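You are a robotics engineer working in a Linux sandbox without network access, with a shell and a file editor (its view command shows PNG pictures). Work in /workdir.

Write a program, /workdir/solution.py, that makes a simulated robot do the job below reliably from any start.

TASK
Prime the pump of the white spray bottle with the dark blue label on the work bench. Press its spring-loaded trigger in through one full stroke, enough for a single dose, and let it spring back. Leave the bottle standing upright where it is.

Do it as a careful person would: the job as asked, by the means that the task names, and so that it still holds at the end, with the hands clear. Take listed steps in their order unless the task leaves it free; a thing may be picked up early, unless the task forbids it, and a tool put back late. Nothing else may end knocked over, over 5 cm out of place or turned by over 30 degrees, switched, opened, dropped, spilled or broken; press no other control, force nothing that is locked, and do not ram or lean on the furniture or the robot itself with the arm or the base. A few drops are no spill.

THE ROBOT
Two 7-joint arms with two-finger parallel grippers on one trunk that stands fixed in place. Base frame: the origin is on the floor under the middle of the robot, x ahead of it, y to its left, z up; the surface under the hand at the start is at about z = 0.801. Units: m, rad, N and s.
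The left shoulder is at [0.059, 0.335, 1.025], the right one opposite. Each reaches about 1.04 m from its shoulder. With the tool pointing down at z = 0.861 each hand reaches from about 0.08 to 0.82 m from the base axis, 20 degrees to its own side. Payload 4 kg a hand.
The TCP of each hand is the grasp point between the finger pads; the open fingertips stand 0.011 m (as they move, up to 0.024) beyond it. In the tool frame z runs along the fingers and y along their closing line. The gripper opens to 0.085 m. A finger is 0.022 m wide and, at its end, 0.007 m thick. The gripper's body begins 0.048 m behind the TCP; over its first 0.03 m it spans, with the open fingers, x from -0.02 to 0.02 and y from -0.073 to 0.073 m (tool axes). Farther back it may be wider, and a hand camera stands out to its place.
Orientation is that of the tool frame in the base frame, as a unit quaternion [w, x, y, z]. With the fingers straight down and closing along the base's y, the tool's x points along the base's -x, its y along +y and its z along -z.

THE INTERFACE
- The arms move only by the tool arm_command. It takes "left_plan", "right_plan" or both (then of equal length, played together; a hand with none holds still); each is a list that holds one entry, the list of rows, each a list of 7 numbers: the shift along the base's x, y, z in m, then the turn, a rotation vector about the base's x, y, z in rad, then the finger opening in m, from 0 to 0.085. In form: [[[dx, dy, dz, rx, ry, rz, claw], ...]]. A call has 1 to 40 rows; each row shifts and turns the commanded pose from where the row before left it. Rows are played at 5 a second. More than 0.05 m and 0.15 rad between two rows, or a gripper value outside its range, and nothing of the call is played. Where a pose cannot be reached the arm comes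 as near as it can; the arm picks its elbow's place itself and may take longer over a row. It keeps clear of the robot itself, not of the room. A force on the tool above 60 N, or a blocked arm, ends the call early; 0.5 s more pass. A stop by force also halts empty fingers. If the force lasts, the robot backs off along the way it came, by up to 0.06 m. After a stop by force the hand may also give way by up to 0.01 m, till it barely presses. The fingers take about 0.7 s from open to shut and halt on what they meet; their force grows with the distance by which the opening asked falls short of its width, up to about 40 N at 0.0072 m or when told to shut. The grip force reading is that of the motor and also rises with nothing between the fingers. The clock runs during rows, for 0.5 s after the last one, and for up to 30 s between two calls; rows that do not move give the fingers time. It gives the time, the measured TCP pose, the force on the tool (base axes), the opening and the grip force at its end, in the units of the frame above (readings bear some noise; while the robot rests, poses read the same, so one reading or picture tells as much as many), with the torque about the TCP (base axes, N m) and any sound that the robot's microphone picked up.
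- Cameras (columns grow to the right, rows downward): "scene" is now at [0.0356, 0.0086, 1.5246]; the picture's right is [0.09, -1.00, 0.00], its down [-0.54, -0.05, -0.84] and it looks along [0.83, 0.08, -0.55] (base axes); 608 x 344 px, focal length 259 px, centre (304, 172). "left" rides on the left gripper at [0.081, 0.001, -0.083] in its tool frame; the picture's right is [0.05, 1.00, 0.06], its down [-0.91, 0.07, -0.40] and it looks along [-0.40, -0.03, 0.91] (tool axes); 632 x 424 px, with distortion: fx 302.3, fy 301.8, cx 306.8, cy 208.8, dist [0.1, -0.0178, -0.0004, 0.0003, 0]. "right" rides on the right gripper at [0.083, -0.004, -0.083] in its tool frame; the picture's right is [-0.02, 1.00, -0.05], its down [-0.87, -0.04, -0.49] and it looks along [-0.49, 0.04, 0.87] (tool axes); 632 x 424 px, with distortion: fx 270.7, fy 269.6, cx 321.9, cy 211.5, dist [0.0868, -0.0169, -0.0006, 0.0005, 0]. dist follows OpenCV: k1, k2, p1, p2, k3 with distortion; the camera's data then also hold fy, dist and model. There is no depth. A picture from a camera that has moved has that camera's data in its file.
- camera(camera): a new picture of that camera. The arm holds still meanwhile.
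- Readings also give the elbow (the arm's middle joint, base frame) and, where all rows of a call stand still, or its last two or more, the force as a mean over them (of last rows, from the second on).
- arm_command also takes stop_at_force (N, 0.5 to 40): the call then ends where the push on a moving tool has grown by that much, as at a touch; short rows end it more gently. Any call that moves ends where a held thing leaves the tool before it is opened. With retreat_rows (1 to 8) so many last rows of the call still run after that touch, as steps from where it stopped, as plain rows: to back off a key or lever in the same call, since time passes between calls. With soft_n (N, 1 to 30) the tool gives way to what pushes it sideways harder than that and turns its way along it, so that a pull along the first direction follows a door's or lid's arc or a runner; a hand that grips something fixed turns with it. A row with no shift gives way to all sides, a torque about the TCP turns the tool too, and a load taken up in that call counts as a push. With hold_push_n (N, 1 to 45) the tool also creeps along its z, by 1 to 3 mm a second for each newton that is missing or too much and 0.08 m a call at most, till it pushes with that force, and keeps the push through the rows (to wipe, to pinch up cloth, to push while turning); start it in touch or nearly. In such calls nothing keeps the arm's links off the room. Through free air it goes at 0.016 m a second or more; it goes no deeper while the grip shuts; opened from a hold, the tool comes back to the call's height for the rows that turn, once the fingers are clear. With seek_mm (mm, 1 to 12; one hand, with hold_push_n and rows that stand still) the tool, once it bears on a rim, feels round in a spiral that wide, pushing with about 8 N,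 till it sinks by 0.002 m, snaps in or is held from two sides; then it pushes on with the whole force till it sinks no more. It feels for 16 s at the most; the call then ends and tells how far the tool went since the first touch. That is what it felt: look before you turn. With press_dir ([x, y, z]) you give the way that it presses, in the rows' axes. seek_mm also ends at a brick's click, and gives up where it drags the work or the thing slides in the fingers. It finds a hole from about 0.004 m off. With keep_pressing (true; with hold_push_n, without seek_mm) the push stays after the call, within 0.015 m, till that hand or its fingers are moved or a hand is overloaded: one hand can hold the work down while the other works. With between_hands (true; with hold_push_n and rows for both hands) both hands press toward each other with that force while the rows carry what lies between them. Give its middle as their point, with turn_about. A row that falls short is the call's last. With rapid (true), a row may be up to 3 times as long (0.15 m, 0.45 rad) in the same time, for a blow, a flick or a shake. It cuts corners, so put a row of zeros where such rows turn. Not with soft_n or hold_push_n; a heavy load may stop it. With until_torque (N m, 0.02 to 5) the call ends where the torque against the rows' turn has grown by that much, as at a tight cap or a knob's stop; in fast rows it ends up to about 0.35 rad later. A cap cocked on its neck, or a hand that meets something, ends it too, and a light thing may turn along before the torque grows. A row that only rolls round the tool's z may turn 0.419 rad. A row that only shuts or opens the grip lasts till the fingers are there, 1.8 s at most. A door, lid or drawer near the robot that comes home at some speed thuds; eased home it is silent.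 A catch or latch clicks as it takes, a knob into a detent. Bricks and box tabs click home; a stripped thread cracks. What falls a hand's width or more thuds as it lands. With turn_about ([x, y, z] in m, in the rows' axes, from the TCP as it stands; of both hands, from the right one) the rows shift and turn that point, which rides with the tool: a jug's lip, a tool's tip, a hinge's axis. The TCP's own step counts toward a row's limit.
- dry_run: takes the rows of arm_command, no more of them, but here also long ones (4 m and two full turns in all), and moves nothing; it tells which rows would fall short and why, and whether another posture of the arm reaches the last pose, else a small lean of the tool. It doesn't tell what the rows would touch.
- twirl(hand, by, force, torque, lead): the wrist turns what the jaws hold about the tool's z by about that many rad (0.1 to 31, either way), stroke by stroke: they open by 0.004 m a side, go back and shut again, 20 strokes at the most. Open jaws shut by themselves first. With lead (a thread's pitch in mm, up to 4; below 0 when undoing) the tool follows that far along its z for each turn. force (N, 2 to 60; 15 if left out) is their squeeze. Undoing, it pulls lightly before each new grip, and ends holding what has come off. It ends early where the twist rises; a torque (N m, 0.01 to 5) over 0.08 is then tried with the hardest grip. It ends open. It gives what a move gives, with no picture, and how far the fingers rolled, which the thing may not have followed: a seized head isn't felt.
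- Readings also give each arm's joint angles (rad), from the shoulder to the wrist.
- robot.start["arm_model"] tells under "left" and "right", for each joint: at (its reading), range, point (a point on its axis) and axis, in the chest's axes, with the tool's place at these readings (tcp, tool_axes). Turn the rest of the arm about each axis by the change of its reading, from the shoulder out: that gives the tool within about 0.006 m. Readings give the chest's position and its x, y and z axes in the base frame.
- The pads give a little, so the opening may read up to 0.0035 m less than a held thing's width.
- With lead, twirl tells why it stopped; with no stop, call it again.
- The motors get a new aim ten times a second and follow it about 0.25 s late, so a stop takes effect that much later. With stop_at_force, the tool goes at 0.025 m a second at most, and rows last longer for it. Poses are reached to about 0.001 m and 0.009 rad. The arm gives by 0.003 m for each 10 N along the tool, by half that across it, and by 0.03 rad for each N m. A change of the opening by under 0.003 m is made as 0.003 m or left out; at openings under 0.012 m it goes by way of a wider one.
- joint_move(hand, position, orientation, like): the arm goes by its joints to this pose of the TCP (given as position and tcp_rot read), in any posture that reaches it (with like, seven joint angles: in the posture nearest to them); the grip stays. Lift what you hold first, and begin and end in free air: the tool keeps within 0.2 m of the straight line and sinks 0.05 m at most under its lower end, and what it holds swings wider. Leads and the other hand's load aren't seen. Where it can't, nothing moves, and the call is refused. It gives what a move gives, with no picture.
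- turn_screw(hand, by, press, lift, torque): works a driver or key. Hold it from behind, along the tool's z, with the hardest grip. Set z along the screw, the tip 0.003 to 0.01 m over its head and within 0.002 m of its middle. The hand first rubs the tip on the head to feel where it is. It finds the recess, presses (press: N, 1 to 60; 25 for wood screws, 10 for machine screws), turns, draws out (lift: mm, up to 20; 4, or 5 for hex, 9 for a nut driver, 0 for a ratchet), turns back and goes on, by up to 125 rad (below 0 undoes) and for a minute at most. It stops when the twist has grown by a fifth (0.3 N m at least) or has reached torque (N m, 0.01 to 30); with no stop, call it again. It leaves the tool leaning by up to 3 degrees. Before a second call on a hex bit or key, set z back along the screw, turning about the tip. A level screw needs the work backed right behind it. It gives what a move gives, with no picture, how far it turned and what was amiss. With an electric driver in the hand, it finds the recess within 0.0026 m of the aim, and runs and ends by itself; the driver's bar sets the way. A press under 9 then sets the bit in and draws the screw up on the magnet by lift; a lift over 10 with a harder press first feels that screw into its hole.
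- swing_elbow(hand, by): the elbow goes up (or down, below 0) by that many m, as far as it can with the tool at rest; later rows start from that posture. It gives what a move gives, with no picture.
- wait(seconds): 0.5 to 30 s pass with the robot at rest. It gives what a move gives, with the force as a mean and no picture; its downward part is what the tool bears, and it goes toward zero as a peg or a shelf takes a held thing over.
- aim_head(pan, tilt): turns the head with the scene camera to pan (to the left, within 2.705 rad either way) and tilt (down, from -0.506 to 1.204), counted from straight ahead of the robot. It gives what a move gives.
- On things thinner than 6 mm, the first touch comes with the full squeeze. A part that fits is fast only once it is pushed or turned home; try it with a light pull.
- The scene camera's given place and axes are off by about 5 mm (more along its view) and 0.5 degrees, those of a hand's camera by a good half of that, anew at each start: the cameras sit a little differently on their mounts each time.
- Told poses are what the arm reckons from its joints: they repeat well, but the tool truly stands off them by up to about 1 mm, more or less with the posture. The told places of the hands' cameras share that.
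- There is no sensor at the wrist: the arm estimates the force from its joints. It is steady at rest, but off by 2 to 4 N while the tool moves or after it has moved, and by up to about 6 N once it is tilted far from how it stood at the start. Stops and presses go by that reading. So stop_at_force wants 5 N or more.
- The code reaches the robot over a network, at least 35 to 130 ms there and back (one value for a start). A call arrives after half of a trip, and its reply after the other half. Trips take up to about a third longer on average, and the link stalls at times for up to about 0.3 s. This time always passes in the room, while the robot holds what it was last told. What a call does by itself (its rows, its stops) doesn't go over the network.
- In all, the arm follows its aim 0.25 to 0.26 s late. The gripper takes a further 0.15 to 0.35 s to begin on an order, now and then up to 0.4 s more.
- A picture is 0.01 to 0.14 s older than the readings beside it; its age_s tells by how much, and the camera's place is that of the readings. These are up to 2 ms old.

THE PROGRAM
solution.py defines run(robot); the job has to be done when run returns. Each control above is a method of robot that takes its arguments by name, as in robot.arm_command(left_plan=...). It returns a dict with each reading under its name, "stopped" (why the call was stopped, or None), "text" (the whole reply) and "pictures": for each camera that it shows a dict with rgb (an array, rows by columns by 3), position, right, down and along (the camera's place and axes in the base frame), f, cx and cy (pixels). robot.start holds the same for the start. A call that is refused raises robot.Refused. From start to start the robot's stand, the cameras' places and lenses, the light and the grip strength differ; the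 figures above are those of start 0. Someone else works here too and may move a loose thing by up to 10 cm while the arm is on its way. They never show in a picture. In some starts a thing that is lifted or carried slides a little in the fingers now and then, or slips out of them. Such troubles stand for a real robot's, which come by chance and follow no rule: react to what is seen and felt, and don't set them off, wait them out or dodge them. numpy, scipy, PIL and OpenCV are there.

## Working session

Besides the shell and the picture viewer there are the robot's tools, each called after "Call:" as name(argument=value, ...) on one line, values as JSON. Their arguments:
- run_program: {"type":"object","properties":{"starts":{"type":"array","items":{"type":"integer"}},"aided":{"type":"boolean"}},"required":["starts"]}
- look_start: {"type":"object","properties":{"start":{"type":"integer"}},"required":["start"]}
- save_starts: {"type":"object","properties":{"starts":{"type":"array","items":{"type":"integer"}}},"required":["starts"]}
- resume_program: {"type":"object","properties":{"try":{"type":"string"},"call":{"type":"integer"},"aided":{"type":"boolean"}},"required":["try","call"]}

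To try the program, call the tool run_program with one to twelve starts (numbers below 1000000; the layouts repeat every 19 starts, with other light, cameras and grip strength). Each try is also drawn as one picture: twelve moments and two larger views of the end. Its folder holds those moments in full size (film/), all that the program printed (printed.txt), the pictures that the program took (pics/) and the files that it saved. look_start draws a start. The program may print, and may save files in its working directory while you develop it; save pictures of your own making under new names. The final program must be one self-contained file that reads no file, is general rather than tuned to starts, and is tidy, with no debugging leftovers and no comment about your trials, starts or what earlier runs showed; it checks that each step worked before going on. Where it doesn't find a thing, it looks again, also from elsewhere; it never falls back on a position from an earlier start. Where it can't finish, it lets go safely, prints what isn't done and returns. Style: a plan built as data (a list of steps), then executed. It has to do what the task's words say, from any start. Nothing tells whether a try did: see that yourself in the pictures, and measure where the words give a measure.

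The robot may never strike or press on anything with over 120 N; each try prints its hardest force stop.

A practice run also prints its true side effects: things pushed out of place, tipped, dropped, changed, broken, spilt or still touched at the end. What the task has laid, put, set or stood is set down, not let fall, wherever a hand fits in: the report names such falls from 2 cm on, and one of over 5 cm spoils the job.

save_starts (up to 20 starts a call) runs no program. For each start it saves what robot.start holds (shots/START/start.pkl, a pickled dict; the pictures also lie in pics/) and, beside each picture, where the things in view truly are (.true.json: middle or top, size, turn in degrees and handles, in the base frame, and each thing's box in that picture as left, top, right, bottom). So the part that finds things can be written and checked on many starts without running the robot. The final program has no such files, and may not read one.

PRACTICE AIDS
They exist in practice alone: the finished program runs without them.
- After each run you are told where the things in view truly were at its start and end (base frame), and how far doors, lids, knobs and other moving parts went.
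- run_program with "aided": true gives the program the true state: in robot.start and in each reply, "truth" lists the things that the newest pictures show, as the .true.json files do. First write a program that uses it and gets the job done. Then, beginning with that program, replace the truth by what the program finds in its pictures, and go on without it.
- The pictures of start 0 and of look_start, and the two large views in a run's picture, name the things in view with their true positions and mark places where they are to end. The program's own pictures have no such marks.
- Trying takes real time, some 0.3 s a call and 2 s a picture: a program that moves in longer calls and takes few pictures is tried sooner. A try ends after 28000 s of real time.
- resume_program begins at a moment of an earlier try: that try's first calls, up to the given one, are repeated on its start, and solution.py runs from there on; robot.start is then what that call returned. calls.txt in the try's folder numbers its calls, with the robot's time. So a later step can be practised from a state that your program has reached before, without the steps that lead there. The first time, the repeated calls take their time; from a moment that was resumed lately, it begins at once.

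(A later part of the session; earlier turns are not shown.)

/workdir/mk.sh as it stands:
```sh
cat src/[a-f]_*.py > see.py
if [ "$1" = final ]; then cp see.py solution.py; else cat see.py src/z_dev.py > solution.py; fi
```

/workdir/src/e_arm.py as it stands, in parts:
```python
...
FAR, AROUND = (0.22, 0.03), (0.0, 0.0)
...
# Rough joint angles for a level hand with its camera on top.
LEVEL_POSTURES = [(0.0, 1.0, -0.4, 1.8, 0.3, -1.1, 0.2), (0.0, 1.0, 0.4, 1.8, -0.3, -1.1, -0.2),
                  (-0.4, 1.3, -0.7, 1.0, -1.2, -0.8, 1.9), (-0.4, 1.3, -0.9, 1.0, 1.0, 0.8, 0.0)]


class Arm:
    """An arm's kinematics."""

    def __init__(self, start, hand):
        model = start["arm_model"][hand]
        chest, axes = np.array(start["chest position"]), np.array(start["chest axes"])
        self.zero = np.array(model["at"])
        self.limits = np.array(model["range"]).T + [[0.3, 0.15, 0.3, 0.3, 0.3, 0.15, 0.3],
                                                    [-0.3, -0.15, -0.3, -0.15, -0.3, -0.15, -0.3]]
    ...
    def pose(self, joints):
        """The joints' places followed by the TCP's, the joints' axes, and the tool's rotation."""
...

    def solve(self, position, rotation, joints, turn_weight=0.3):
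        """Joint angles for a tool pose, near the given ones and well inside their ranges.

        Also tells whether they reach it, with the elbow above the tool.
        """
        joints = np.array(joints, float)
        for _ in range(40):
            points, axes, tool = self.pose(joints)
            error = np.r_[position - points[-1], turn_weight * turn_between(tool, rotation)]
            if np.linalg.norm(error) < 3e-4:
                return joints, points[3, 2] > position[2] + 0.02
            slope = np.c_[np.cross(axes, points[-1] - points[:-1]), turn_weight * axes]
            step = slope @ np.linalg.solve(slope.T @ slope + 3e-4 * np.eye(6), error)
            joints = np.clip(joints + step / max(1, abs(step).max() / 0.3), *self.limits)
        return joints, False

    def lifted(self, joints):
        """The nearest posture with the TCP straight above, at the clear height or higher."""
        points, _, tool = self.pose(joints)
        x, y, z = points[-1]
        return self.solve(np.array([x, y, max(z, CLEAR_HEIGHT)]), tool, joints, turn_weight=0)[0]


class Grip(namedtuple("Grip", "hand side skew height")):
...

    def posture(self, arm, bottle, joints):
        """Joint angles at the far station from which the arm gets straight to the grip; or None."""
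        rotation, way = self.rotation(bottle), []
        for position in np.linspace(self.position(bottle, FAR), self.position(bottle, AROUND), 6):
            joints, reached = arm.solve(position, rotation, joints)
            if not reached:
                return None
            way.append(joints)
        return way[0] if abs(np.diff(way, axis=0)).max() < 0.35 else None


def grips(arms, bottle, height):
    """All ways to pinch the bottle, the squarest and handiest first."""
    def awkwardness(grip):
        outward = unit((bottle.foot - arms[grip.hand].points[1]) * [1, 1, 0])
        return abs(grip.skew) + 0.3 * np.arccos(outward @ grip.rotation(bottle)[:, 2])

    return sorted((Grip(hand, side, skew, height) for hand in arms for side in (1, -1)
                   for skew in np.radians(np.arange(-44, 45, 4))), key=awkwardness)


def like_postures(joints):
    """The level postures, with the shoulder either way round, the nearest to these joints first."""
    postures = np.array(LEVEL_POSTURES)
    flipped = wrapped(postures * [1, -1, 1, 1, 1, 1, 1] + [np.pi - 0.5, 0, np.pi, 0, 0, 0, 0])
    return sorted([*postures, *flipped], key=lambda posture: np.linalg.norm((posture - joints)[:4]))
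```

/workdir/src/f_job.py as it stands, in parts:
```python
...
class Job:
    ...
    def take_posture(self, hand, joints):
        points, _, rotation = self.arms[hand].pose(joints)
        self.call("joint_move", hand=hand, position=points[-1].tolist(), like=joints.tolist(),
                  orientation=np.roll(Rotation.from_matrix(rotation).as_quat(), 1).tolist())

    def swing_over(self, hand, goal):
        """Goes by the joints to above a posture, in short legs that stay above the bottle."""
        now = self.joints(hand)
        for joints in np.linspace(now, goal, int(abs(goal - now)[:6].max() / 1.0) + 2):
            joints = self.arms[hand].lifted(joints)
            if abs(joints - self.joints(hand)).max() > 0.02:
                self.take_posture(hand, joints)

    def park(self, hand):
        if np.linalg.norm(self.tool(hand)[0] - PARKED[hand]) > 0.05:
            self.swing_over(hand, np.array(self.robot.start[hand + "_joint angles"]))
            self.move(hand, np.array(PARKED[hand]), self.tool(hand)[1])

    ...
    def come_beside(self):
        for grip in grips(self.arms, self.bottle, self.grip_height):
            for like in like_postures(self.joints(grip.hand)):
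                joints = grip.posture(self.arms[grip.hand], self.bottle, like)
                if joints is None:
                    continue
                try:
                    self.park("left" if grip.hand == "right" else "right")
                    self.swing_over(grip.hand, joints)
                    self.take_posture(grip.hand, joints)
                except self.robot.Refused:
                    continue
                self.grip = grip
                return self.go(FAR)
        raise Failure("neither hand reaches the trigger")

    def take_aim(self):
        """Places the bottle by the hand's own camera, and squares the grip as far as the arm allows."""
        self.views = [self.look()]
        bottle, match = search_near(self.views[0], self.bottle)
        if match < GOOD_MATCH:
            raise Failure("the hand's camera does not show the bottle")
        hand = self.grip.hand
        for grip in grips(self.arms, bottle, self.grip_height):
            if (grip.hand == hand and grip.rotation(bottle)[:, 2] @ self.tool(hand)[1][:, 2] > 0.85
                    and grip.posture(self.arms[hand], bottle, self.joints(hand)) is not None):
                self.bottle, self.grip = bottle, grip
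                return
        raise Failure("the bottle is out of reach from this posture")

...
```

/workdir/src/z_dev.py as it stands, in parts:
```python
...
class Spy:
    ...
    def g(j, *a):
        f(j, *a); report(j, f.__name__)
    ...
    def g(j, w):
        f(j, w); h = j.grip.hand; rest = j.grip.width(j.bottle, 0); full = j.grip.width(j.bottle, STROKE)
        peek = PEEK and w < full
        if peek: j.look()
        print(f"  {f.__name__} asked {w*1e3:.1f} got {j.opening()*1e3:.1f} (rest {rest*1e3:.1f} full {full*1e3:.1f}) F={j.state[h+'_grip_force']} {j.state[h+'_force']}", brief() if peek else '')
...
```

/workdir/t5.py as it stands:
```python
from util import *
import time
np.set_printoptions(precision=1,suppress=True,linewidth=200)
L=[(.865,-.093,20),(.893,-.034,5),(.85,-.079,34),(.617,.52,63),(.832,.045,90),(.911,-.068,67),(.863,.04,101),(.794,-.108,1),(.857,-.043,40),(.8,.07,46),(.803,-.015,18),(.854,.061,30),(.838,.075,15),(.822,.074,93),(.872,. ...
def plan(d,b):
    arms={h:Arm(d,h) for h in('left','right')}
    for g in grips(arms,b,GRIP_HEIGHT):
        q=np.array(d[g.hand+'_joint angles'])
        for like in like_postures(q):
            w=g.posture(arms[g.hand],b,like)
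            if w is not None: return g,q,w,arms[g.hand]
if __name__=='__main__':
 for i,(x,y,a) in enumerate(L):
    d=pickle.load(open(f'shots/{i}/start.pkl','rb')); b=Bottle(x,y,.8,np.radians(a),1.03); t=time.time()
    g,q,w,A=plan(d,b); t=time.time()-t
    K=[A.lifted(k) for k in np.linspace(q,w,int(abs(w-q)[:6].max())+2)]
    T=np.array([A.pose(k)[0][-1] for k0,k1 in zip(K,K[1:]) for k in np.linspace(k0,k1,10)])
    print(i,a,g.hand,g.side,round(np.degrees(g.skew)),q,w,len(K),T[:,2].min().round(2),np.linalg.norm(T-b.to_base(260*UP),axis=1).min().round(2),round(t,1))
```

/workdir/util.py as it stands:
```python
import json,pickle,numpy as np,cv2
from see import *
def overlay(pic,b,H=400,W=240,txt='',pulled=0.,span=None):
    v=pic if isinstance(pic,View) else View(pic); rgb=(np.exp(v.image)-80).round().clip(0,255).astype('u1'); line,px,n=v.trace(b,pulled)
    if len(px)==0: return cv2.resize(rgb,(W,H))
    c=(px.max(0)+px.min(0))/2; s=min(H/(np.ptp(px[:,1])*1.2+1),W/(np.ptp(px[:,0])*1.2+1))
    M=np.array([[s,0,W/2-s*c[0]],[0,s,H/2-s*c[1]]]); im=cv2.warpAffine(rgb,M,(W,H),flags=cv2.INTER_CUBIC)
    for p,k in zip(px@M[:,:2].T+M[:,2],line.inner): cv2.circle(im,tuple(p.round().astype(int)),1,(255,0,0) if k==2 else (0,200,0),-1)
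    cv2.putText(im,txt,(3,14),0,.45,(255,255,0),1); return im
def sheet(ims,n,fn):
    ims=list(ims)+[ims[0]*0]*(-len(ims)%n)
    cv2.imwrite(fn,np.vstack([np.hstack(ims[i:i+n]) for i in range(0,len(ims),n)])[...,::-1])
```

```bash
cd /workdir; python3 - <<'E'
s=open('src/f_job.py').read()
a=s.index('    def swing_over'); b=s.index('    def park')
s=s[:a]+'''    def swing_over(self, hand, goal, leg=0.8):
        """Goes by the joints to above a posture, in short legs that stay above the bottle."""
        now = self.joints(hand)
        try:
            for joints in np.linspace(now, goal, int(abs(goal - now)[:6].max() / leg) + 2):
                joints = self.arms[hand].lifted(joints)
                if abs(joints - self.joints(hand)).max() > 0.02:
                    self.take_posture(hand, joints)
        except self.robot.Refused:
            if leg < 0.3:
                raise
            self.swing_over(hand, goal, leg / 2)

'''+s[b:]
s=s.replace('''            for like in like_postures(self.joints(grip.hand)):
                joints = grip.posture(self.arms[grip.hand], self.bottle, like)
                if joints is None:
                    continue
''','''            for joints in grip.postures(self.arms[grip.hand], self.bottle, self.joints(grip.hand)):
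''').replace("grip.posture(self.arms[hand], bottle, self.joints(hand)) is not None","grip.way_in(self.arms[hand], bottle, self.joints(hand))")
open('src/f_job.py','w').write(s)
s=open('src/e_arm.py').read()
a=s.index('    def posture('); b=s.index('def grips(')
s=s[:a]+'''    def way_in(self, arm, bottle, joints):
        """Joint angles along the straight way from the far station to the grip; empty if none."""
        rotation, way = self.rotation(bottle), []
        for position in np.linspace(self.position(bottle, FAR), self.position(bottle, AROUND), 6):
            joints, reached = arm.solve(position, rotation, joints)
            if not reached or way and abs(joints - way[-1]).max() > 0.35:
                return []
            way.append(joints)
        return way

    def postures(self, arm, bottle, joints):
        """Postures to go in from; first those near these joints that keep the wrist bent."""
        def cost(way):
            return np.linalg.norm((way[0] - joints)[:4]) - 4 * min(abs(np.array(way)[:, 5]).min(), 0.5)

        if not all(arm.spans(self.position(bottle, s), self.rotation(bottle)) for s in (FAR, AROUND)):
            return []
        ways = filter(None, (self.way_in(arm, bottle, like) for like in LEVEL_POSTURES))
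        return [way[0] for way in sorted(ways, key=cost)]


'''+s[b:s.index('def like_postures')]
a=s.index('LEVEL_POSTURES = '); b=s.index('class Arm')
s=s[:a]+'''LEVEL_POSTURES = [(0.0, 1.0, -0.4, 1.8, 0.3, -1.1, 0.2), (0.0, 1.0, 0.4, 1.8, -0.3, -1.1, -0.2),
                  (-0.4, 1.3, -1.2, 1.0, -0.4, 1.0, 1.7), (0.4, 1.3, 1.2, 1.0, 0.4, 1.0, -1.7),
                  (2.3, -1.0, 2.1, 1.8, 0.8, -1.0, 0.2), (-2.3, -1.0, -2.1, 1.8, -0.8, -1.0, -0.2)]


'''+s[b:]
s=s.replace('''    def solve(self''','''    def spans(self, position, rotation):
        """Whether the arm is long enough for a tool pose."""
        upper, fore, hand = np.linalg.norm(np.diff(self.points[1::2], axis=0), axis=1)
        return np.linalg.norm(position - hand * rotation[:, 2] - self.points[1]) < upper + fore

    def solve(self''')
open('src/e_arm.py','w').write(s)
s=open('t5.py').read()
s=s.replace('''        for like in like_postures(q):
            w=g.posture(arms[g.hand],b,like)
            if w is not None: return''','''        for w in g.postures(arms[g.hand],b,q): return''').replace('.max())+2','.max()/.8)+2')
open('t5.py','w').write(s)
E
sh mk.sh; python3 t5.py | cut -d'[' -f1,3
cat > summ.sh <<'E'
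for d in $(ls -d runs/$1_start* | sort -t t -k3 -n); do echo "== $d $(grep -m1 search_bench $d/dev.txt | awk '{print $NF}') near $(grep search_near $d/dev.txt | awk '{printf "%s ",$NF}') clicks $(grep -c heard $d/dev.txt)"; grep '#close_in' $d/dev.txt | tail -1 | cut -d']' -f2-; grep -E 'Could|STOP|REF' $d/dev.txt; grep -B3 '#press' $d/dev.txt | grep asked | tail -2| sed -E 's/ +[a-z_]+ asked/  /; s/\[[^]]*\]//g' | tr '\n' ' '; echo; done
E
```

```text
0 20 left 1 0 [-0.3  1.2 -0.4  1.   1.8 -1.2 -1. ] 5 1.2 0.26 0.0
1 5 left 1 20 [-0.6  1.4 -1.3  1.  -0.5  0.8  1.9] 3 1.18 0.25 0.0
2 34 left 1 0 [-0.4  1.  -0.5  1.6  1.3 -1.  -0.4] 4 1.19 0.24 0.0
3 63 left 1 0 [-1.2  0.8  0.3  1.8  1.7 -1.9 -0.4] 6 1.19 0.25 0.0
4 90 left 1 0 [ 0.4  0.8 -0.6  2.1 -0.8 -1.7  0.5] 5 1.19 0.24 0.0
5 67 left 1 0 [ 0.1  0.8 -0.4  2.  -0.  -1.2  0.3] 5 1.19 0.24 0.0
6 101 right 1 0 [ 0.4  0.8 -0.5  2.  -0.6 -1.5  0.5] 5 1.19 0.25 0.0
7 1 left 1 8 [-0.3  1.2 -0.4  0.8  1.9 -1.4 -1.1] 5 1.19 0.26 0.1
8 40 left 1 0 [-0.4  0.9 -0.5  1.8  1.1 -1.  -0.3] 4 1.19 0.25 0.0
9 46 left 1 0 [ 2.2 -1.   2.2  2.1  1.2 -0.8  0. ] 5 1.19 0.25 0.0
10 18 left 1 0 [-0.5  1.1 -0.4  1.2  1.8 -1.3 -0.9] 5 1.2 0.24 0.0
11 30 left 1 0 [-0.6  1.  -0.4  1.3  1.7 -1.2 -0.8] 5 1.2 0.25 0.0
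12 15 left 1 0 [-0.6  1.5 -1.2  0.6 -0.4  1.4  1.7] 3 1.19 0.26 0.0
13 93 left 1 0 [ 0.4  0.8 -0.6  2.2 -0.8 -1.7  0.5] 6 1.19 0.23 0.0
14 8 left 1 12 [-0.6  1.5 -1.2  0.7 -0.4  1.1  1.7] 3 1.17 0.25 0.0
15 -9 right -1 -8 [-0.6  1.5 -1.2  0.5 -0.4  1.4  1.7] 3 1.19 0.25 0.0
16 40 left 1 0 [-0.6  0.9 -0.4  1.8  1.3 -1.1 -0.4] 5 1.19 0.24 0.0
17 41 left 1 0 [-0.5  0.9 -0.4  1.8  1.3 -1.1 -0.4] 5 1.2 0.24 0.0
18 88 right 1 0 [ 0.4  0.8 -0.5  2.  -0.7 -1.6  0.5] 5 1.19 0.25 0.0
```

Call:
run_program(starts=[1,2,3,5,6,7,9,12,15,18], aided=true)

```text
start 1: the program ran to its end; ended at 80 s after 42 calls; force stops 0; side effects: none; picture: runs/010_start1/film.png
truly, at the start (base frame, m): rechargeable cell middle [0.578, -0.476, 0.815], turned -47.0 degrees; rechargeable cell middle [0.552, -0.501, 0.815], turned -47.0 degrees; card in a pouch middle [0.673, -0.426, 0.809], turned -47.0 degrees; rechargeable cell middle [0.525, -0.526, 0.815], turned -47.0 degrees; blunt pencil middle [0.745, -0.231, 0.812], turned -166.0 degrees; alkaline cell middle [0.499, -0.55, 0.815], turned -47.0 degrees; blunt pencil middle [0.774, -0.294, 0.812], turned -135.0 degrees; alkaline cell middle [0.473, -0.575, 0.815], turned -47.0 degrees; blunt pencil middle [0.802, -0.315, 0.812], turned -130.0 degrees; cell test key middle [0.577, -0.601, 0.831], slid to -0.0 (shut 0.0, open 0.003); cell tester middle [0.606, -0.602, 0.818], turned -137.0 degrees
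truly, at the end (base frame, m): spray bottle trigger middle [0.923, -0.032, 1.043], turned to -0.0 degrees (shut 0.0, open 20.0); spray bottle middle [0.885, -0.033, 0.949], turned -177.0 degrees; expired card middle [1.012, -0.009, 0.809], turned -173.0 degrees; expired card middle [0.971, -0.101, 0.809], turned -130.0 degrees; expired card middle [1.111, 0.045, 0.809], turned -143.0 degrees; alkaline cell middle [0.473, -0.575, 0.815], turned -47.0 degrees; alkaline cell middle [0.499, -0.55, 0.815], turned -47.0 degrees; badge picture middle [0.912, -0.166, 0.809], turned -148.0 degrees; ink pad middle [0.302, -0.6, 0.814], turned -137.0 degrees; rechargeable cell middle [0.525, -0.526, 0.815], turned -47.0 degrees; expired card middle [1.164, 0.141, 0.809], turned -99.0 degrees; rechargeable cell middle [0.552, -0.501, 0.815], turned -47.0 degrees; badge picture middle [0.867, -0.201, 0.809], turned -132.0 degrees; rechargeable cell middle [0.578, -0.476, 0.815], turned -47.0 degrees; cell test key middle [0.577, -0.601, 0.831], slid to -0.0 (shut 0.0, open 0.003); paid stamp middle [0.221, -0.675, 0.847], turned -137.0 degrees
truly, parts that move: cell test key slides from 0 (shut) to 3 (open) mm: -0 at the start, -0 to -0 on the way, -0 at the end; spray bottle trigger turns from 0 (shut) to 20 (open) degrees: -0 at the start, -0 to 20 on the way, -0 at the end
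Done: the trigger went through one stroke and sprang back, and the bottle stands.

start 2: the program ran to its end; ended at 50 s after 34 calls; force stops 0; side effects: none; picture: runs/010_start2/film.png
truly, at the start (base frame, m): blunt pencil middle [0.679, -0.328, 0.799], turned -100.0 degrees
truly, at the end (base frame, m): spray bottle trigger middle [0.894, -0.054, 1.039], turned to -0.0 degrees (shut 0.0, open 20.0); spray bottle middle [0.861, -0.075, 0.941], turned -148.0 degrees; badge picture middle [0.863, -0.19, 0.796], turned -121.0 degrees; expired card middle [1.067, 0.016, 0.796], turned 180.0 degrees; alkaline cell middle [0.469, -0.594, 0.803], turned -46.0 degrees; rechargeable cell middle [0.496, -0.569, 0.803], turned -46.0 degrees; expired card middle [1.054, -0.079, 0.796], turned -134.0 degrees; expired card middle [0.966, -0.174, 0.796], turned -133.0 degrees; alkaline cell middle [0.443, -0.619, 0.803], turned -46.0 degrees; expired card middle [1.113, 0.093, 0.796], turned -165.0 degrees; rechargeable cell middle [0.522, -0.544, 0.803], turned -46.0 degrees; rechargeable cell middle [0.548, -0.519, 0.803], turned -46.0 degrees; badge picture middle [0.844, -0.252, 0.796], turned -144.0 degrees; ink pad middle [0.272, -0.645, 0.802], turned -136.0 degrees; cell test key middle [0.548, -0.644, 0.819], slid to -0.0 (shut 0.0, open 0.003)
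truly, parts that move: cell test key slides from 0 (shut) to 3 (open) mm: -0 at the start, -0 to -0 on the way, -0 at the end; spray bottle trigger turns from 0 (shut) to 20 (open) degrees: -0 at the start, -0 to 20 on the way, -0 at the end
REFUSED joint_move it found no way there; nothing moved [-0.41  0.8  -0.57  1.53  1.31 -1.03 -0.48]
REFUSED joint_move it found no way there; nothing moved [-0.41  0.8  -0.57  1.53  1.31 -1.03 -0.48]
Done: the trigger went through one stroke and sprang back, and the bottle stands.

start 3: the program ran to its end; ended at 54 s after 33 calls; force stops 0; side effects: none; picture: runs/010_start3/film.png
truly, at the start (base frame, m): spray bottle trigger middle [0.632, 0.551, 1.006], turned to -0.0 degrees (shut 0.0, open 20.0); spray bottle middle [0.617, 0.52, 0.92], turned -117.0 degrees; rechargeable cell middle [0.684, -0.022, 0.798], turned -5.0 degrees; rechargeable cell middle [0.68, -0.058, 0.798], turned -5.0 degrees; rechargeable cell middle [0.677, -0.094, 0.798], turned -5.0 degrees; alkaline cell middle [0.674, -0.13, 0.798], turned -5.0 degrees; blunt pencil middle [0.653, 0.184, 0.794], turned -72.0 degrees
truly, at the end (base frame, m): spray bottle trigger middle [0.633, 0.549, 1.006], turned to -0.0 degrees (shut 0.0, open 20.0); spray bottle middle [0.617, 0.517, 0.92], turned -117.0 degrees; expired card middle [0.693, 0.71, 0.791], turned -129.0 degrees; expired card middle [0.733, 0.659, 0.791], turned -125.0 degrees; expired card middle [0.727, 0.548, 0.791], turned -68.0 degrees; expired card middle [0.729, 0.82, 0.791], turned -137.0 degrees; receipt pad middle [0.42, -0.486, 0.794], turned -5.0 degrees; left code dial middle [0.367, -0.651, 0.824], turned to 0.0 degrees (shut 0.0, open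 240.0); badge picture middle [0.729, 0.425, 0.791], turned -78.0 degrees; cash box lid middle [0.436, -0.718, 0.866], turned to -0.0 degrees (shut 0.0, open 100.0); paid stamp middle [0.548, -0.407, 0.83], turned -95.0 degrees; badge picture middle [0.728, 0.377, 0.791], turned -132.0 degrees; middle code dial middle [0.361, -0.711, 0.824], turned to 0.0 degrees (shut 0.0, open 240.0); card divider middle [0.827, 0.606, 0.791], turned -95.0 degrees
truly, parts that move: spray bottle trigger turns from 0 (shut) to 20 (open) degrees: -0 at the start, -0 to 20 on the way, -0 at the end; counting jar lid turns from 0 (shut) to 100 (open) degrees: 0 at the start, 0 to 0 on the way, 0 at the end; label print key slides from 0 (shut) to 3 (open) mm: -0 at the start, -0 to -0 on the way, -0 at the end; jar zero key slides from 0 (shut) to 3 (open) mm: -0 at the start, -0 to -0 on the way, -0 at the end; shavings drawer slides from 0 (shut) to 56 (open) mm: -0 at the start, -0 to -0 on the way, -0 at the end; left code dial turns from 0 (shut) to 240 (open) degrees: 0 at the start, 0 to 0 on the way, 0 at the end; cash box lid turns from 0 (shut) to 100 (open) degrees: -0 at the start, -0 to -0 on the way, -0 at the end; middle code dial turns from 0 (shut) to 240 (open) degrees: 0 at the start, 0 to 0 on the way, 0 at the end
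Done: the trigger went through one stroke and sprang back, and the bottle stands.

start 5: the program ran to its end; ended at 49 s after 33 calls; force stops 0; side effects: none; picture: runs/010_start5/film.png
truly, at the start (base frame, m): blunt pencil middle [0.725, -0.249, 0.81], turned -137.0 degrees
truly, at the end (base frame, m): spray bottle trigger middle [0.922, -0.027, 1.019], turned to -0.0 degrees (shut 0.0, open 20.0); spray bottle middle [0.908, -0.058, 0.934], turned -113.0 degrees; blunt pencil middle [0.725, -0.249, 0.81], turned -137.0 degrees; expired card middle [0.937, -0.132, 0.807], turned -141.0 degrees; badge picture middle [0.888, -0.237, 0.807], turned -123.0 degrees; badge picture middle [0.955, -0.19, 0.807], turned -108.0 degrees; blunt pencil middle [0.778, -0.321, 0.81], turned -137.0 degrees; alkaline cell middle [0.466, -0.59, 0.814], turned -49.0 degrees; alkaline cell middle [0.493, -0.566, 0.814], turned -49.0 degrees; rechargeable cell middle [0.52, -0.543, 0.814], turned -49.0 degrees; ink pad middle [0.294, -0.608, 0.813], turned -139.0 degrees; badge shell middle [0.999, -0.197, 0.809], turned -95.0 degrees; rechargeable cell middle [0.547, -0.519, 0.814], turned -49.0 degrees; blunt pencil middle [0.798, -0.335, 0.81], turned -139.0 degrees; badge shell middle [0.924, -0.276, 0.809], turned -129.0 degrees; expired card middle [1.069, -0.095, 0.807], turned -87.0 degrees
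truly, parts that move: cell test key slides from 0 (shut) to 3 (open) mm: -0 at the start, -0 to -0 on the way, -0 at the end; spray bottle trigger turns from 0 (shut) to 20 (open) degrees: -0 at the start, -0 to 20 on the way, -0 at the end
REFUSED joint_move it found no way there; nothing moved [ 0.13  0.69 -0.48  1.91 -0.03 -1.31  0.35]
Done: the trigger went through one stroke and sprang back, and the bottle stands.

start 6: the program ran to its end; ended at 51 s after 33 calls; force stops 0; side effects: none; picture: runs/010_start6/film.png
truly, at the start (base frame, m): spray bottle trigger middle [0.857, 0.074, 1.024], turned to -0.0 degrees (shut 0.0, open 20.0); blunt pencil middle [0.701, -0.225, 0.802], turned -111.0 degrees; rechargeable cell middle [0.587, -0.441, 0.806], turned -42.0 degrees; rechargeable cell middle [0.563, -0.467, 0.806], turned -42.0 degrees; rechargeable cell middle [0.539, -0.494, 0.806], turned -42.0 degrees; card in a pouch middle [0.678, -0.383, 0.799], turned -42.0 degrees
truly, at the end (base frame, m): spray bottle trigger middle [0.857, 0.075, 1.024], turned to -0.0 degrees (shut 0.0, open 20.0); spray bottle middle [0.864, 0.039, 0.934], turned -80.0 degrees; blunt pencil middle [0.701, -0.225, 0.802], turned -111.0 degrees; badge picture middle [0.865, -0.106, 0.799], turned -129.0 degrees; blunt pencil middle [0.768, -0.243, 0.802], turned -130.0 degrees; expired card middle [0.925, -0.047, 0.799], turned -132.0 degrees; blunt pencil middle [0.779, -0.268, 0.802], turned -129.0 degrees; badge shell middle [0.89, -0.185, 0.801], turned -91.0 degrees; badge picture middle [0.953, -0.125, 0.799], turned -89.0 degrees; expired card middle [0.982, 0.046, 0.799], turned -128.0 degrees; card in a pouch middle [0.857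, -0.275, 0.799], turned -42.0 degrees; badge shell middle [0.975, -0.188, 0.801], turned -89.0 degrees; card in a pouch middle [0.678, -0.383, 0.799], turned -42.0 degrees
truly, parts that move: spray bottle trigger turns from 0 (shut) to 20 (open) degrees: -0 at the start, -0 to 20 on the way, -0 at the end
REFUSED joint_move it found no way there; nothing moved [ 0.44  0.68 -0.55  1.95 -0.56 -1.59  0.51]
Done: the trigger went through one stroke and sprang back, and the bottle stands.

start 7: the program ran to its end; ended at 54 s after 31 calls; force stops 0; side effects: none; picture: runs/010_start7/film.png
truly, at the start (base frame, m): blunt pencil middle [0.613, -0.321, 0.802], turned -131.0 degrees; blunt pencil middle [0.663, -0.359, 0.802], turned -142.0 degrees
truly, at the end (base frame, m): spray bottle trigger middle [0.841, -0.104, 1.024], turned to -0.0 degrees (shut 0.0, open 20.0); spray bottle middle [0.804, -0.105, 0.934], turned -178.0 degrees; expired card middle [0.959, -0.103, 0.799], turned -147.0 degrees; expired card middle [1.044, -0.042, 0.799], turned 174.0 degrees; badge picture middle [0.821, -0.229, 0.799], turned -162.0 degrees; expired card middle [0.911, -0.204, 0.799], turned -123.0 degrees; expired card middle [1.111, 0.029, 0.799], turned -159.0 degrees; rechargeable cell middle [0.457, -0.561, 0.805], turned -50.0 degrees; rechargeable cell middle [0.429, -0.584, 0.805], turned -50.0 degrees; rechargeable cell middle [0.484, -0.538, 0.805], turned -50.0 degrees; alkaline cell middle [0.401, -0.607, 0.805], turned -50.0 degrees; alkaline cell middle [0.374, -0.63, 0.805], turned -50.0 degrees; cell test key middle [0.476, -0.663, 0.822], slid to -0.0 (shut 0.0, open 0.003); badge picture middle [0.787, -0.271, 0.799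], turned -159.0 degrees; card in a pouch middle [0.583, -0.494, 0.799], turned -50.0 degrees
truly, parts that move: cell test key slides from 0 (shut) to 3 (open) mm: -0 at the start, -0 to -0 on the way, -0 at the end; counting jar lid turns from 0 (shut) to 100 (open) degrees: 0 at the start, 0 to 0 on the way, 0 at the end; spray bottle trigger turns from 0 (shut) to 20 (open) degrees: -0 at the start, -0 to 20 on the way, -0 at the end; sharpener crank turns from 0 (shut) to 360 (open) degrees: 0 at the start, 0 to 0 on the way, 0 at the end
Done: the trigger went through one stroke and sprang back, and the bottle stands.

start 9: the program ran to its end; ended at 129 s after 98 calls; force stops 0; side effects: none; picture: runs/010_start9/film.png
truly, at the start (base frame, m): rechargeable cell middle [0.545, -0.41, 0.799], turned -41.0 degrees; blunt pencil middle [0.693, -0.158, 0.795], turned -146.0 degrees; rechargeable cell middle [0.522, -0.437, 0.799], turned -41.0 degrees; card in a pouch middle [0.636, -0.351, 0.792], turned -41.0 degrees; blunt pencil middle [0.709, -0.205, 0.795], turned -136.0 degrees; rechargeable cell middle [0.498, -0.464, 0.799], turned -41.0 degrees; alkaline cell middle [0.474, -0.491, 0.799], turned -41.0 degrees; blunt pencil middle [0.746, -0.221, 0.795], turned -131.0 degrees; alkaline cell middle [0.45, -0.518, 0.799], turned -41.0 degrees
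truly, at the end (base frame, m): spray bottle trigger middle [0.841, 0.098, 1.03], turned to -0.0 degrees (shut 0.0, open 20.0); spray bottle middle [0.814, 0.07, 0.935], turned -135.0 degrees; expired card middle [0.884, 0.009, 0.792], turned -114.0 degrees; expired card middle [0.968, 0.076, 0.792], turned -128.0 degrees; alkaline cell middle [0.45, -0.518, 0.799], turned -41.0 degrees; alkaline cell middle [0.474, -0.491, 0.799], turned -41.0 degrees; expired card middle [1.013, 0.174, 0.792], turned -135.0 degrees; rechargeable cell middle [0.498, -0.464, 0.799], turned -41.0 degrees; ink pad middle [0.282, -0.559, 0.798], turned -131.0 degrees; badge picture middle [0.866, -0.069, 0.792], turned -101.0 degrees; cell test key middle [0.556, -0.534, 0.815], slid to -0.0 (shut 0.0, open 0.003); rechargeable cell middle [0.522, -0.437, 0.799], turned -41.0 degrees; badge picture middle [0.826, -0.099, 0.792], turned -165.0 degrees; mobile phone middle [0.428, -0.634, 0.796], turned -125.0 degrees; rechargeable cell middle [0.545, -0.41, 0.799], turned -41.0 degrees; blunt pencil middle [0.693, -0.158, 0.795], turned -146.0 degrees
truly, parts that move: cell test key slides from 0 (shut) to 3 (open) mm: -0 at the start, -0 to -0 on the way, -0 at the end; spray bottle trigger turns from 0 (shut) to 20 (open) degrees: -0 at the start, -0 to 20 on the way, -0 at the end
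REFUSED joint_move it found no way there; nothing moved [ 2.09 -0.87  2.02  2.04  1.2  -0.9   0.03]
REFUSED joint_move it found no way there; nothing moved [ 2.09 -0.87  2.02  2.04  1.2  -0.9   0.03]
STOPPED stopped in row 2 (left hand): the held thing left the tool; the commanded pose is now the measured one
Could not press the trigger: stopped in row 2 (left hand): the held thing left the tool; the commanded pose is now the measured one.
STOPPED stopped in row 2 (left hand): the held thing left the tool; the commanded pose is now the measured one
Could not press the trigger: stopped in row 2 (left hand): the held thing left the tool; the commanded pose is now the measured one.
STOPPED stopped in row 2 (left hand): the held thing left the tool; the commanded pose is now the measured one
Could not press the trigger: stopped in row 2 (left hand): the held thing left the tool; the commanded pose is now the measured one.
Done: the trigger went through one stroke and sprang back, and the bottle stands.

start 12: the program ran to its end; ended at 48 s after 33 calls; force stops 0; side effects: none; picture: runs/010_start12/film.png
truly, at the start (base frame, m): rechargeable cell middle [0.589, -0.416, 0.8], turned -39.0 degrees; blunt pencil middle [0.715, -0.15, 0.797], turned -127.0 degrees; rechargeable cell middle [0.567, -0.444, 0.8], turned -39.0 degrees; card in a pouch middle [0.677, -0.354, 0.794], turned -39.0 degrees; rechargeable cell middle [0.544, -0.472, 0.8], turned -39.0 degrees; blunt pencil middle [0.75, -0.183, 0.797], turned -137.0 degrees; alkaline cell middle [0.521, -0.5, 0.8], turned -39.0 degrees
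truly, at the end (base frame, m): spray bottle trigger middle [0.882, 0.084, 1.037], turned to -0.0 degrees (shut 0.0, open 20.0); spray bottle middle [0.844, 0.074, 0.939], turned -165.0 degrees; expired card middle [0.976, 0.108, 0.794], turned -130.0 degrees; expired card middle [1.036, 0.174, 0.794], turned -121.0 degrees; expired card middle [1.103, 0.276, 0.794], turned -87.0 degrees; expired card middle [0.956, -0.007, 0.794], turned -137.0 degrees; ink pad middle [0.332, -0.576, 0.799], turned -129.0 degrees; alkaline cell middle [0.499, -0.528, 0.8], turned -39.0 degrees; alkaline cell middle [0.521, -0.5, 0.8], turned -39.0 degrees; badge picture middle [0.894, -0.062, 0.794], turned -177.0 degrees; rechargeable cell middle [0.544, -0.472, 0.8], turned -39.0 degrees; paid stamp middle [0.263, -0.661, 0.832], turned -129.0 degrees; rechargeable cell middle [0.567, -0.444, 0.8], turned -39.0 degrees; mobile phone middle [0.482, -0.646, 0.797], turned -123.0 degrees; counting jar lid middle [1.225, 0.322, 0.9], turned to 0.0 degrees (shut 0.0, open 100.0); cell test key middle [0.606, -0.54, 0.816], slid to -0.0 (shut 0.0, open 0.003)
truly, parts that move: cell test key slides from 0 (shut) to 3 (open) mm: -0 at the start, -0 to -0 on the way, -0 at the end; spray bottle trigger turns from 0 (shut) to 20 (open) degrees: -0 at the start, -0 to 20 on the way, -0 at the end; counting jar lid turns from 0 (shut) to 100 (open) degrees: 0 at the start, 0 to 0 on the way, 0 at the end
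REFUSED joint_move it found no way there; nothing moved [-0.58  1.33 -1.29  0.51 -0.47  1.36  1.67]
REFUSED joint_move it found no way there; nothing moved [-0.58  1.33 -1.29  0.51 -0.47  1.36  1.67]
Done: the trigger went through one stroke and sprang back, and the bottle stands.

start 15: the program ran to its end; ended at 47 s after 33 calls; force stops 0; side effects: none; picture: runs/010_start15/film.png
truly, at the start (base frame, m): rechargeable cell middle [0.553, -0.534, 0.804], turned -49.0 degrees; blunt pencil middle [0.686, -0.374, 0.801], turned -143.0 degrees; rechargeable cell middle [0.526, -0.558, 0.804], turned -49.0 degrees; card in a pouch middle [0.65, -0.488, 0.798], turned -49.0 degrees; rechargeable cell middle [0.499, -0.582, 0.804], turned -49.0 degrees; alkaline cell middle [0.472, -0.605, 0.804], turned -49.0 degrees; blunt pencil middle [0.756, -0.36, 0.801], turned -137.0 degrees; alkaline cell middle [0.444, -0.629, 0.804], turned -49.0 degrees
truly, at the end (base frame, m): spray bottle trigger middle [0.906, -0.103, 1.027], turned to -0.0 degrees (shut 0.0, open 20.0); blunt pencil middle [0.756, -0.36, 0.801], turned -137.0 degrees; blunt pencil middle [0.776, -0.374, 0.801], turned -139.0 degrees; badge picture middle [0.866, -0.283, 0.798], turned -162.0 degrees; badge shell middle [0.896, -0.332, 0.799], turned -84.0 degrees; badge picture middle [0.87, -0.234, 0.798], turned -154.0 degrees; card in a pouch middle [0.84, -0.402, 0.798], turned -49.0 degrees; blunt pencil middle [0.686, -0.374, 0.801], turned -143.0 degrees; spray bottle middle [0.869, -0.098, 0.935], turned 171.0 degrees; expired card middle [0.936, -0.198, 0.798], turned -101.0 degrees; badge shell middle [0.998, -0.257, 0.799], turned -90.0 degrees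; front laminator roller middle [0.922, -0.526, 0.827], turned to -0.0 degrees (shut 0.0, open 360.0); card in a pouch middle [0.65, -0.488, 0.798], turned -49.0 degrees; laminator middle [0.888, -0.555, 0.833], turned 131.0 degrees; sharpener crank middle [1.092, -0.364, 0.87], turned to 0.0 degrees (shut 0.0, open 360.0); expired card middle [1.014, -0.087, 0.798], turned -140.0 degrees
truly, parts that move: laminator switch slides from 0 (shut) to 24 (open) mm: 0 at the start, 0 to 0 on the way, 0 at the end; sharpener crank turns from 0 (shut) to 360 (open) degrees: 0 at the start, 0 to 0 on the way, 0 at the end; front laminator roller turns from 0 (shut) to 360 (open) degrees: -0 at the start, -0 to -0 on the way, -0 at the end; spray bottle trigger turns from 0 (shut) to 20 (open) degrees: -0 at the start, -0 to 20 on the way, -0 at the end
REFUSED joint_move it found no way there; nothing moved [-0.59  1.34 -1.29  0.48 -0.48  1.37  1.68]
REFUSED joint_move it found no way there; nothing moved [-0.59  1.34 -1.29  0.48 -0.48  1.37  1.68]
Done: the trigger went through one stroke and sprang back, and the bottle stands.

start 18: the program ran to its end; ended at 53 s after 33 calls; force stops 0; side effects: none; picture: runs/010_start18/film.png
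truly, at the start (base frame, m): blunt pencil middle [0.684, -0.289, 0.797], turned -122.0 degrees; blunt pencil middle [0.711, -0.321, 0.797], turned -122.0 degrees; card in a pouch middle [0.647, -0.48, 0.794], turned -48.0 degrees; rechargeable cell middle [0.55, -0.528, 0.801], turned -48.0 degrees; blunt pencil middle [0.763, -0.384, 0.797], turned -121.0 degrees; rechargeable cell middle [0.524, -0.552, 0.801], turned -48.0 degrees; rechargeable cell middle [0.497, -0.575, 0.801], turned -48.0 degrees; spray bottle middle [0.875, -0.089, 0.922], turned -92.0 degrees; badge picture middle [0.851, -0.251, 0.794], turned -126.0 degrees
truly, at the end (base frame, m): spray bottle trigger middle [0.879, -0.054, 1.008], turned to -0.0 degrees (shut 0.0, open 20.0); spray bottle middle [0.877, -0.089, 0.922], turned -93.0 degrees; blunt pencil middle [0.684, -0.289, 0.797], turned -122.0 degrees; blunt pencil middle [0.711, -0.321, 0.797], turned -122.0 degrees; badge picture middle [0.892, -0.187, 0.794], turned -163.0 degrees; badge shell middle [0.908, -0.258, 0.796], turned -178.0 degrees; expired card middle [0.963, -0.18, 0.794], turned -113.0 degrees; blunt pencil middle [0.763, -0.384, 0.797], turned -121.0 degrees; expired card middle [0.994, -0.065, 0.794], turned -117.0 degrees; card in a pouch middle [0.837, -0.392, 0.794], turned -48.0 degrees
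truly, parts that move: spray bottle trigger turns from 0 (shut) to 20 (open) degrees: -0 at the start, -0 to 20 on the way, -0 at the end; jar zero key slides from 0 (shut) to 3 (open) mm: -0 at the start, -0 to -0 on the way, -0 at the end; sharpener crank turns from 0 (shut) to 360 (open) degrees: 0 at the start, 0 to 0 on the way, 0 at the end
REFUSED joint_move it found no way there; nothing moved [ 0.43  0.7  -0.54  1.92 -0.71 -1.72  0.5 ]
Done: the trigger went through one stroke and sprang back, and the bottle stands.
```

```bash
cd /workdir; sh summ.sh 010
```

```text
== runs/010_start1 0.5 near 0.75 0.77  clicks 1
 5.8 1.083 m=[0.83, 0.81, 0.78] err=[-0.1 -1.7 -1.3] 0.6 left 1 20 q=[ 0.2  1.3  0.2  0.5  1.2 -1.1 -1.2]
   48.7 got 50.6 (rest 64.3 full 52.7) F=17.1  (20.0, , , 179.0, 1, )    43.2 got 50.6 (rest 64.3 full 52.7) F=27.9  (20.0, , , 179.0, 1, ) 
== runs/010_start2 0.74 near 0.77 0.81  clicks 1
 33.0 1.122 m=[0.78, 0.78, 0.8] err=[ 0.1 -1.3  0.4] -0.2 left 1 0 q=[ 0.   1.2 -0.5  0.9  1.4 -0.7 -0.8]
REFUSED joint_move it found no way there; nothing moved [-0.41  0.8  -0.57  1.53  1.31 -1.03 -0.48]
REFUSED joint_move it found no way there; nothing moved [-0.41  0.8  -0.57  1.53  1.31 -1.03 -0.48]
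   50.7 got 55.2 (rest 67.4 full 54.7) F=19.0  (18.1, , , -147.0, 1, )    45.2 got 53.6 (rest 67.4 full 54.7) F=33.6  (20.0, , , -147.0, 0, ) 
== runs/010_start3 0.73 near 0.8 0.8  clicks 1
 63.3 1.000 m=[0.83, 0.85, 0.79] err=[ 0.7 -1.4 -0.8] 0.2 left 1 0 q=[-0.9  0.9 -0.   1.9  1.4 -1.5 -0.3]
   44.7 got 46.7 (rest 60.1 full 48.7) F=17.7  (20.0, , , -117.0, 1, )    39.2 got 46.7 (rest 60.1 full 48.7) F=38.3  (20.0, , , -117.0, 1, ) 
== runs/010_start5 0.78 near 0.81 0.81  clicks 1
 67.6 0.984 m=[0.78, 0.81, 0.76] err=[ 1.5 -1.2 -0.7] -0.2 left 1 0 q=[ 0.3  1.2 -0.4  1.1 -0.  -0.7  0.4]
REFUSED joint_move it found no way there; nothing moved [ 0.13  0.69 -0.48  1.91 -0.03 -1.31  0.35]
   44.0 got 46.4 (rest 59.2 full 48.0) F=16.2  (20.0, , , -113.0, 1, )    38.5 got 46.1 (rest 59.2 full 48.0) F=39.3  (20.0, , , -113.0, 1, ) 
== runs/010_start6 0.76 near 0.8 0.81  clicks 1
 101.3 1.054 m=[0.81, 0.81, 0.81] err=[ 1.8  1.7 -1.5] 0.3 right 1 0 q=[ 0.4  1.1 -0.4  1.3 -0.4 -1.   0.6]
REFUSED joint_move it found no way there; nothing moved [ 0.44  0.68 -0.55  1.95 -0.56 -1.59  0.51]
   47.4 got 49.5 (rest 63.4 full 51.4) F=17.5  (20.0, , , -80.0, 1, )    41.9 got 49.3 (rest 63.4 full 51.4) F=29.1  (20.0, , , -80.0, 1, ) 
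== runs/010_start7 0.59 near 0.8 0.79  clicks 1
 1.7 1.033 m=[0.8, 0.77, 0.78] err=[ 0.2 -0.2  0.2] 0.0 left 1 8 q=[ 0.1  1.4 -0.4  0.5  1.8 -1.1 -1.2]
   46.8 got 50.4 (rest 62.4 full 50.8) F=20.5  (20.0, , , -179.0, 1, )    41.3 got 50.8 (rest 62.4 full 50.8) F=37.7  (20.0, , , -179.0, 1, ) 
== runs/010_start9 0.8 near 0.84 0.83 0.82 0.84 0.84 0.84 0.83 0.83  clicks 1
 45.4 1.101 m=[0.8, 0.8, 0.79] err=[-0.7 -1.8 -0.6] 0.4 left 1 0 q=[ 2.7 -1.2  2.2  1.5  1.  -0.5  0.1]
REFUSED joint_move it found no way there; nothing moved [ 2.09 -0.87  2.02  2.04  1.2  -0.9   0.03]
REFUSED joint_move it found no way there; nothing moved [ 2.09 -0.87  2.02  2.04  1.2  -0.9   0.03]
STOPPED stopped in row 2 (left hand): the held thing left the tool; the commanded pose is now the measured one
Could not press the trigger: stopped in row 2 (left hand): the held thing left the tool; the commanded pose is now the measured one.
STOPPED stopped in row 2 (left hand): the held thing left the tool; the commanded pose is now the measured one
Could not press the trigger: stopped in row 2 (left hand): the held thing left the tool; the commanded pose is now the measured one.
STOPPED stopped in row 2 (left hand): the held thing left the tool; the commanded pose is now the measured one
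Could not press the trigger: stopped in row 2 (left hand): the held thing left the tool; the commanded pose is now the measured one.
   49.7 got 52.8 (rest 66.2 full 53.7) F=17.7  (20.0, , , -135.0, 1, )    44.2 got 52.8 (rest 66.2 full 53.7) F=27.9  (20.0, , , -135.0, 1, ) 
== runs/010_start12 0.65 near 0.8 0.77  clicks 1
 15.4 1.113 m=[0.81, 0.84, 0.74] err=[-1.4 -1.   0.4] -0.3 left 1 0 q=[-0.3  1.5 -1.2  0.5 -0.4  1.1  1.7]
REFUSED joint_move it found no way there; nothing moved [-0.58  1.33 -1.29  0.51 -0.47  1.36  1.67]
REFUSED joint_move it found no way there; nothing moved [-0.58  1.33 -1.29  0.51 -0.47  1.36  1.67]
   50.3 got 54.0 (rest 66.9 full 54.3) F=17.7  (20.0, , , -165.0, 1, )    44.8 got 54.0 (rest 66.9 full 54.3) F=31.8  (20.0, , , -165.0, 1, ) 
== runs/010_start15 0.64 near 0.82 0.83  clicks 1
 350.9 1.044 m=[0.92, 0.9, 0.87] err=[-1.  -0.2  0.5] -0.5 right -1 -12 q=[-0.3  1.5 -1.2  0.5 -0.5  1.   1.8]
REFUSED joint_move it found no way there; nothing moved [-0.59  1.34 -1.29  0.48 -0.48  1.37  1.68]
REFUSED joint_move it found no way there; nothing moved [-0.59  1.34 -1.29  0.48 -0.48  1.37  1.68]
   47.4 got 51.6 (rest 63.0 full 51.4) F=19.2  (20.0, , , 175.0, 1, )    41.9 got 51.6 (rest 63.0 full 51.4) F=37.8  (20.0, , , 175.0, 1, ) 
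== runs/010_start18 0.69 near 0.8 0.81  clicks 2
 87.8 0.974 m=[0.79, 0.8, 0.8] err=[-0.2 -0.1  0.7] -0.5 right 1 0 q=[ 0.3  1.1 -0.3  1.4 -0.5 -1.1  0.6]
REFUSED joint_move it found no way there; nothing moved [ 0.43  0.7  -0.54  1.92 -0.71 -1.72  0.5 ]
   43.5 got 48.3 (rest 58.5 full 47.5) F=17.4  (19.7, , , -93.0, 1, )    38.0 got 47.5 (rest 58.5 full 47.5) F=32.5  (20.0, , , -93.0, 1, ) 
```

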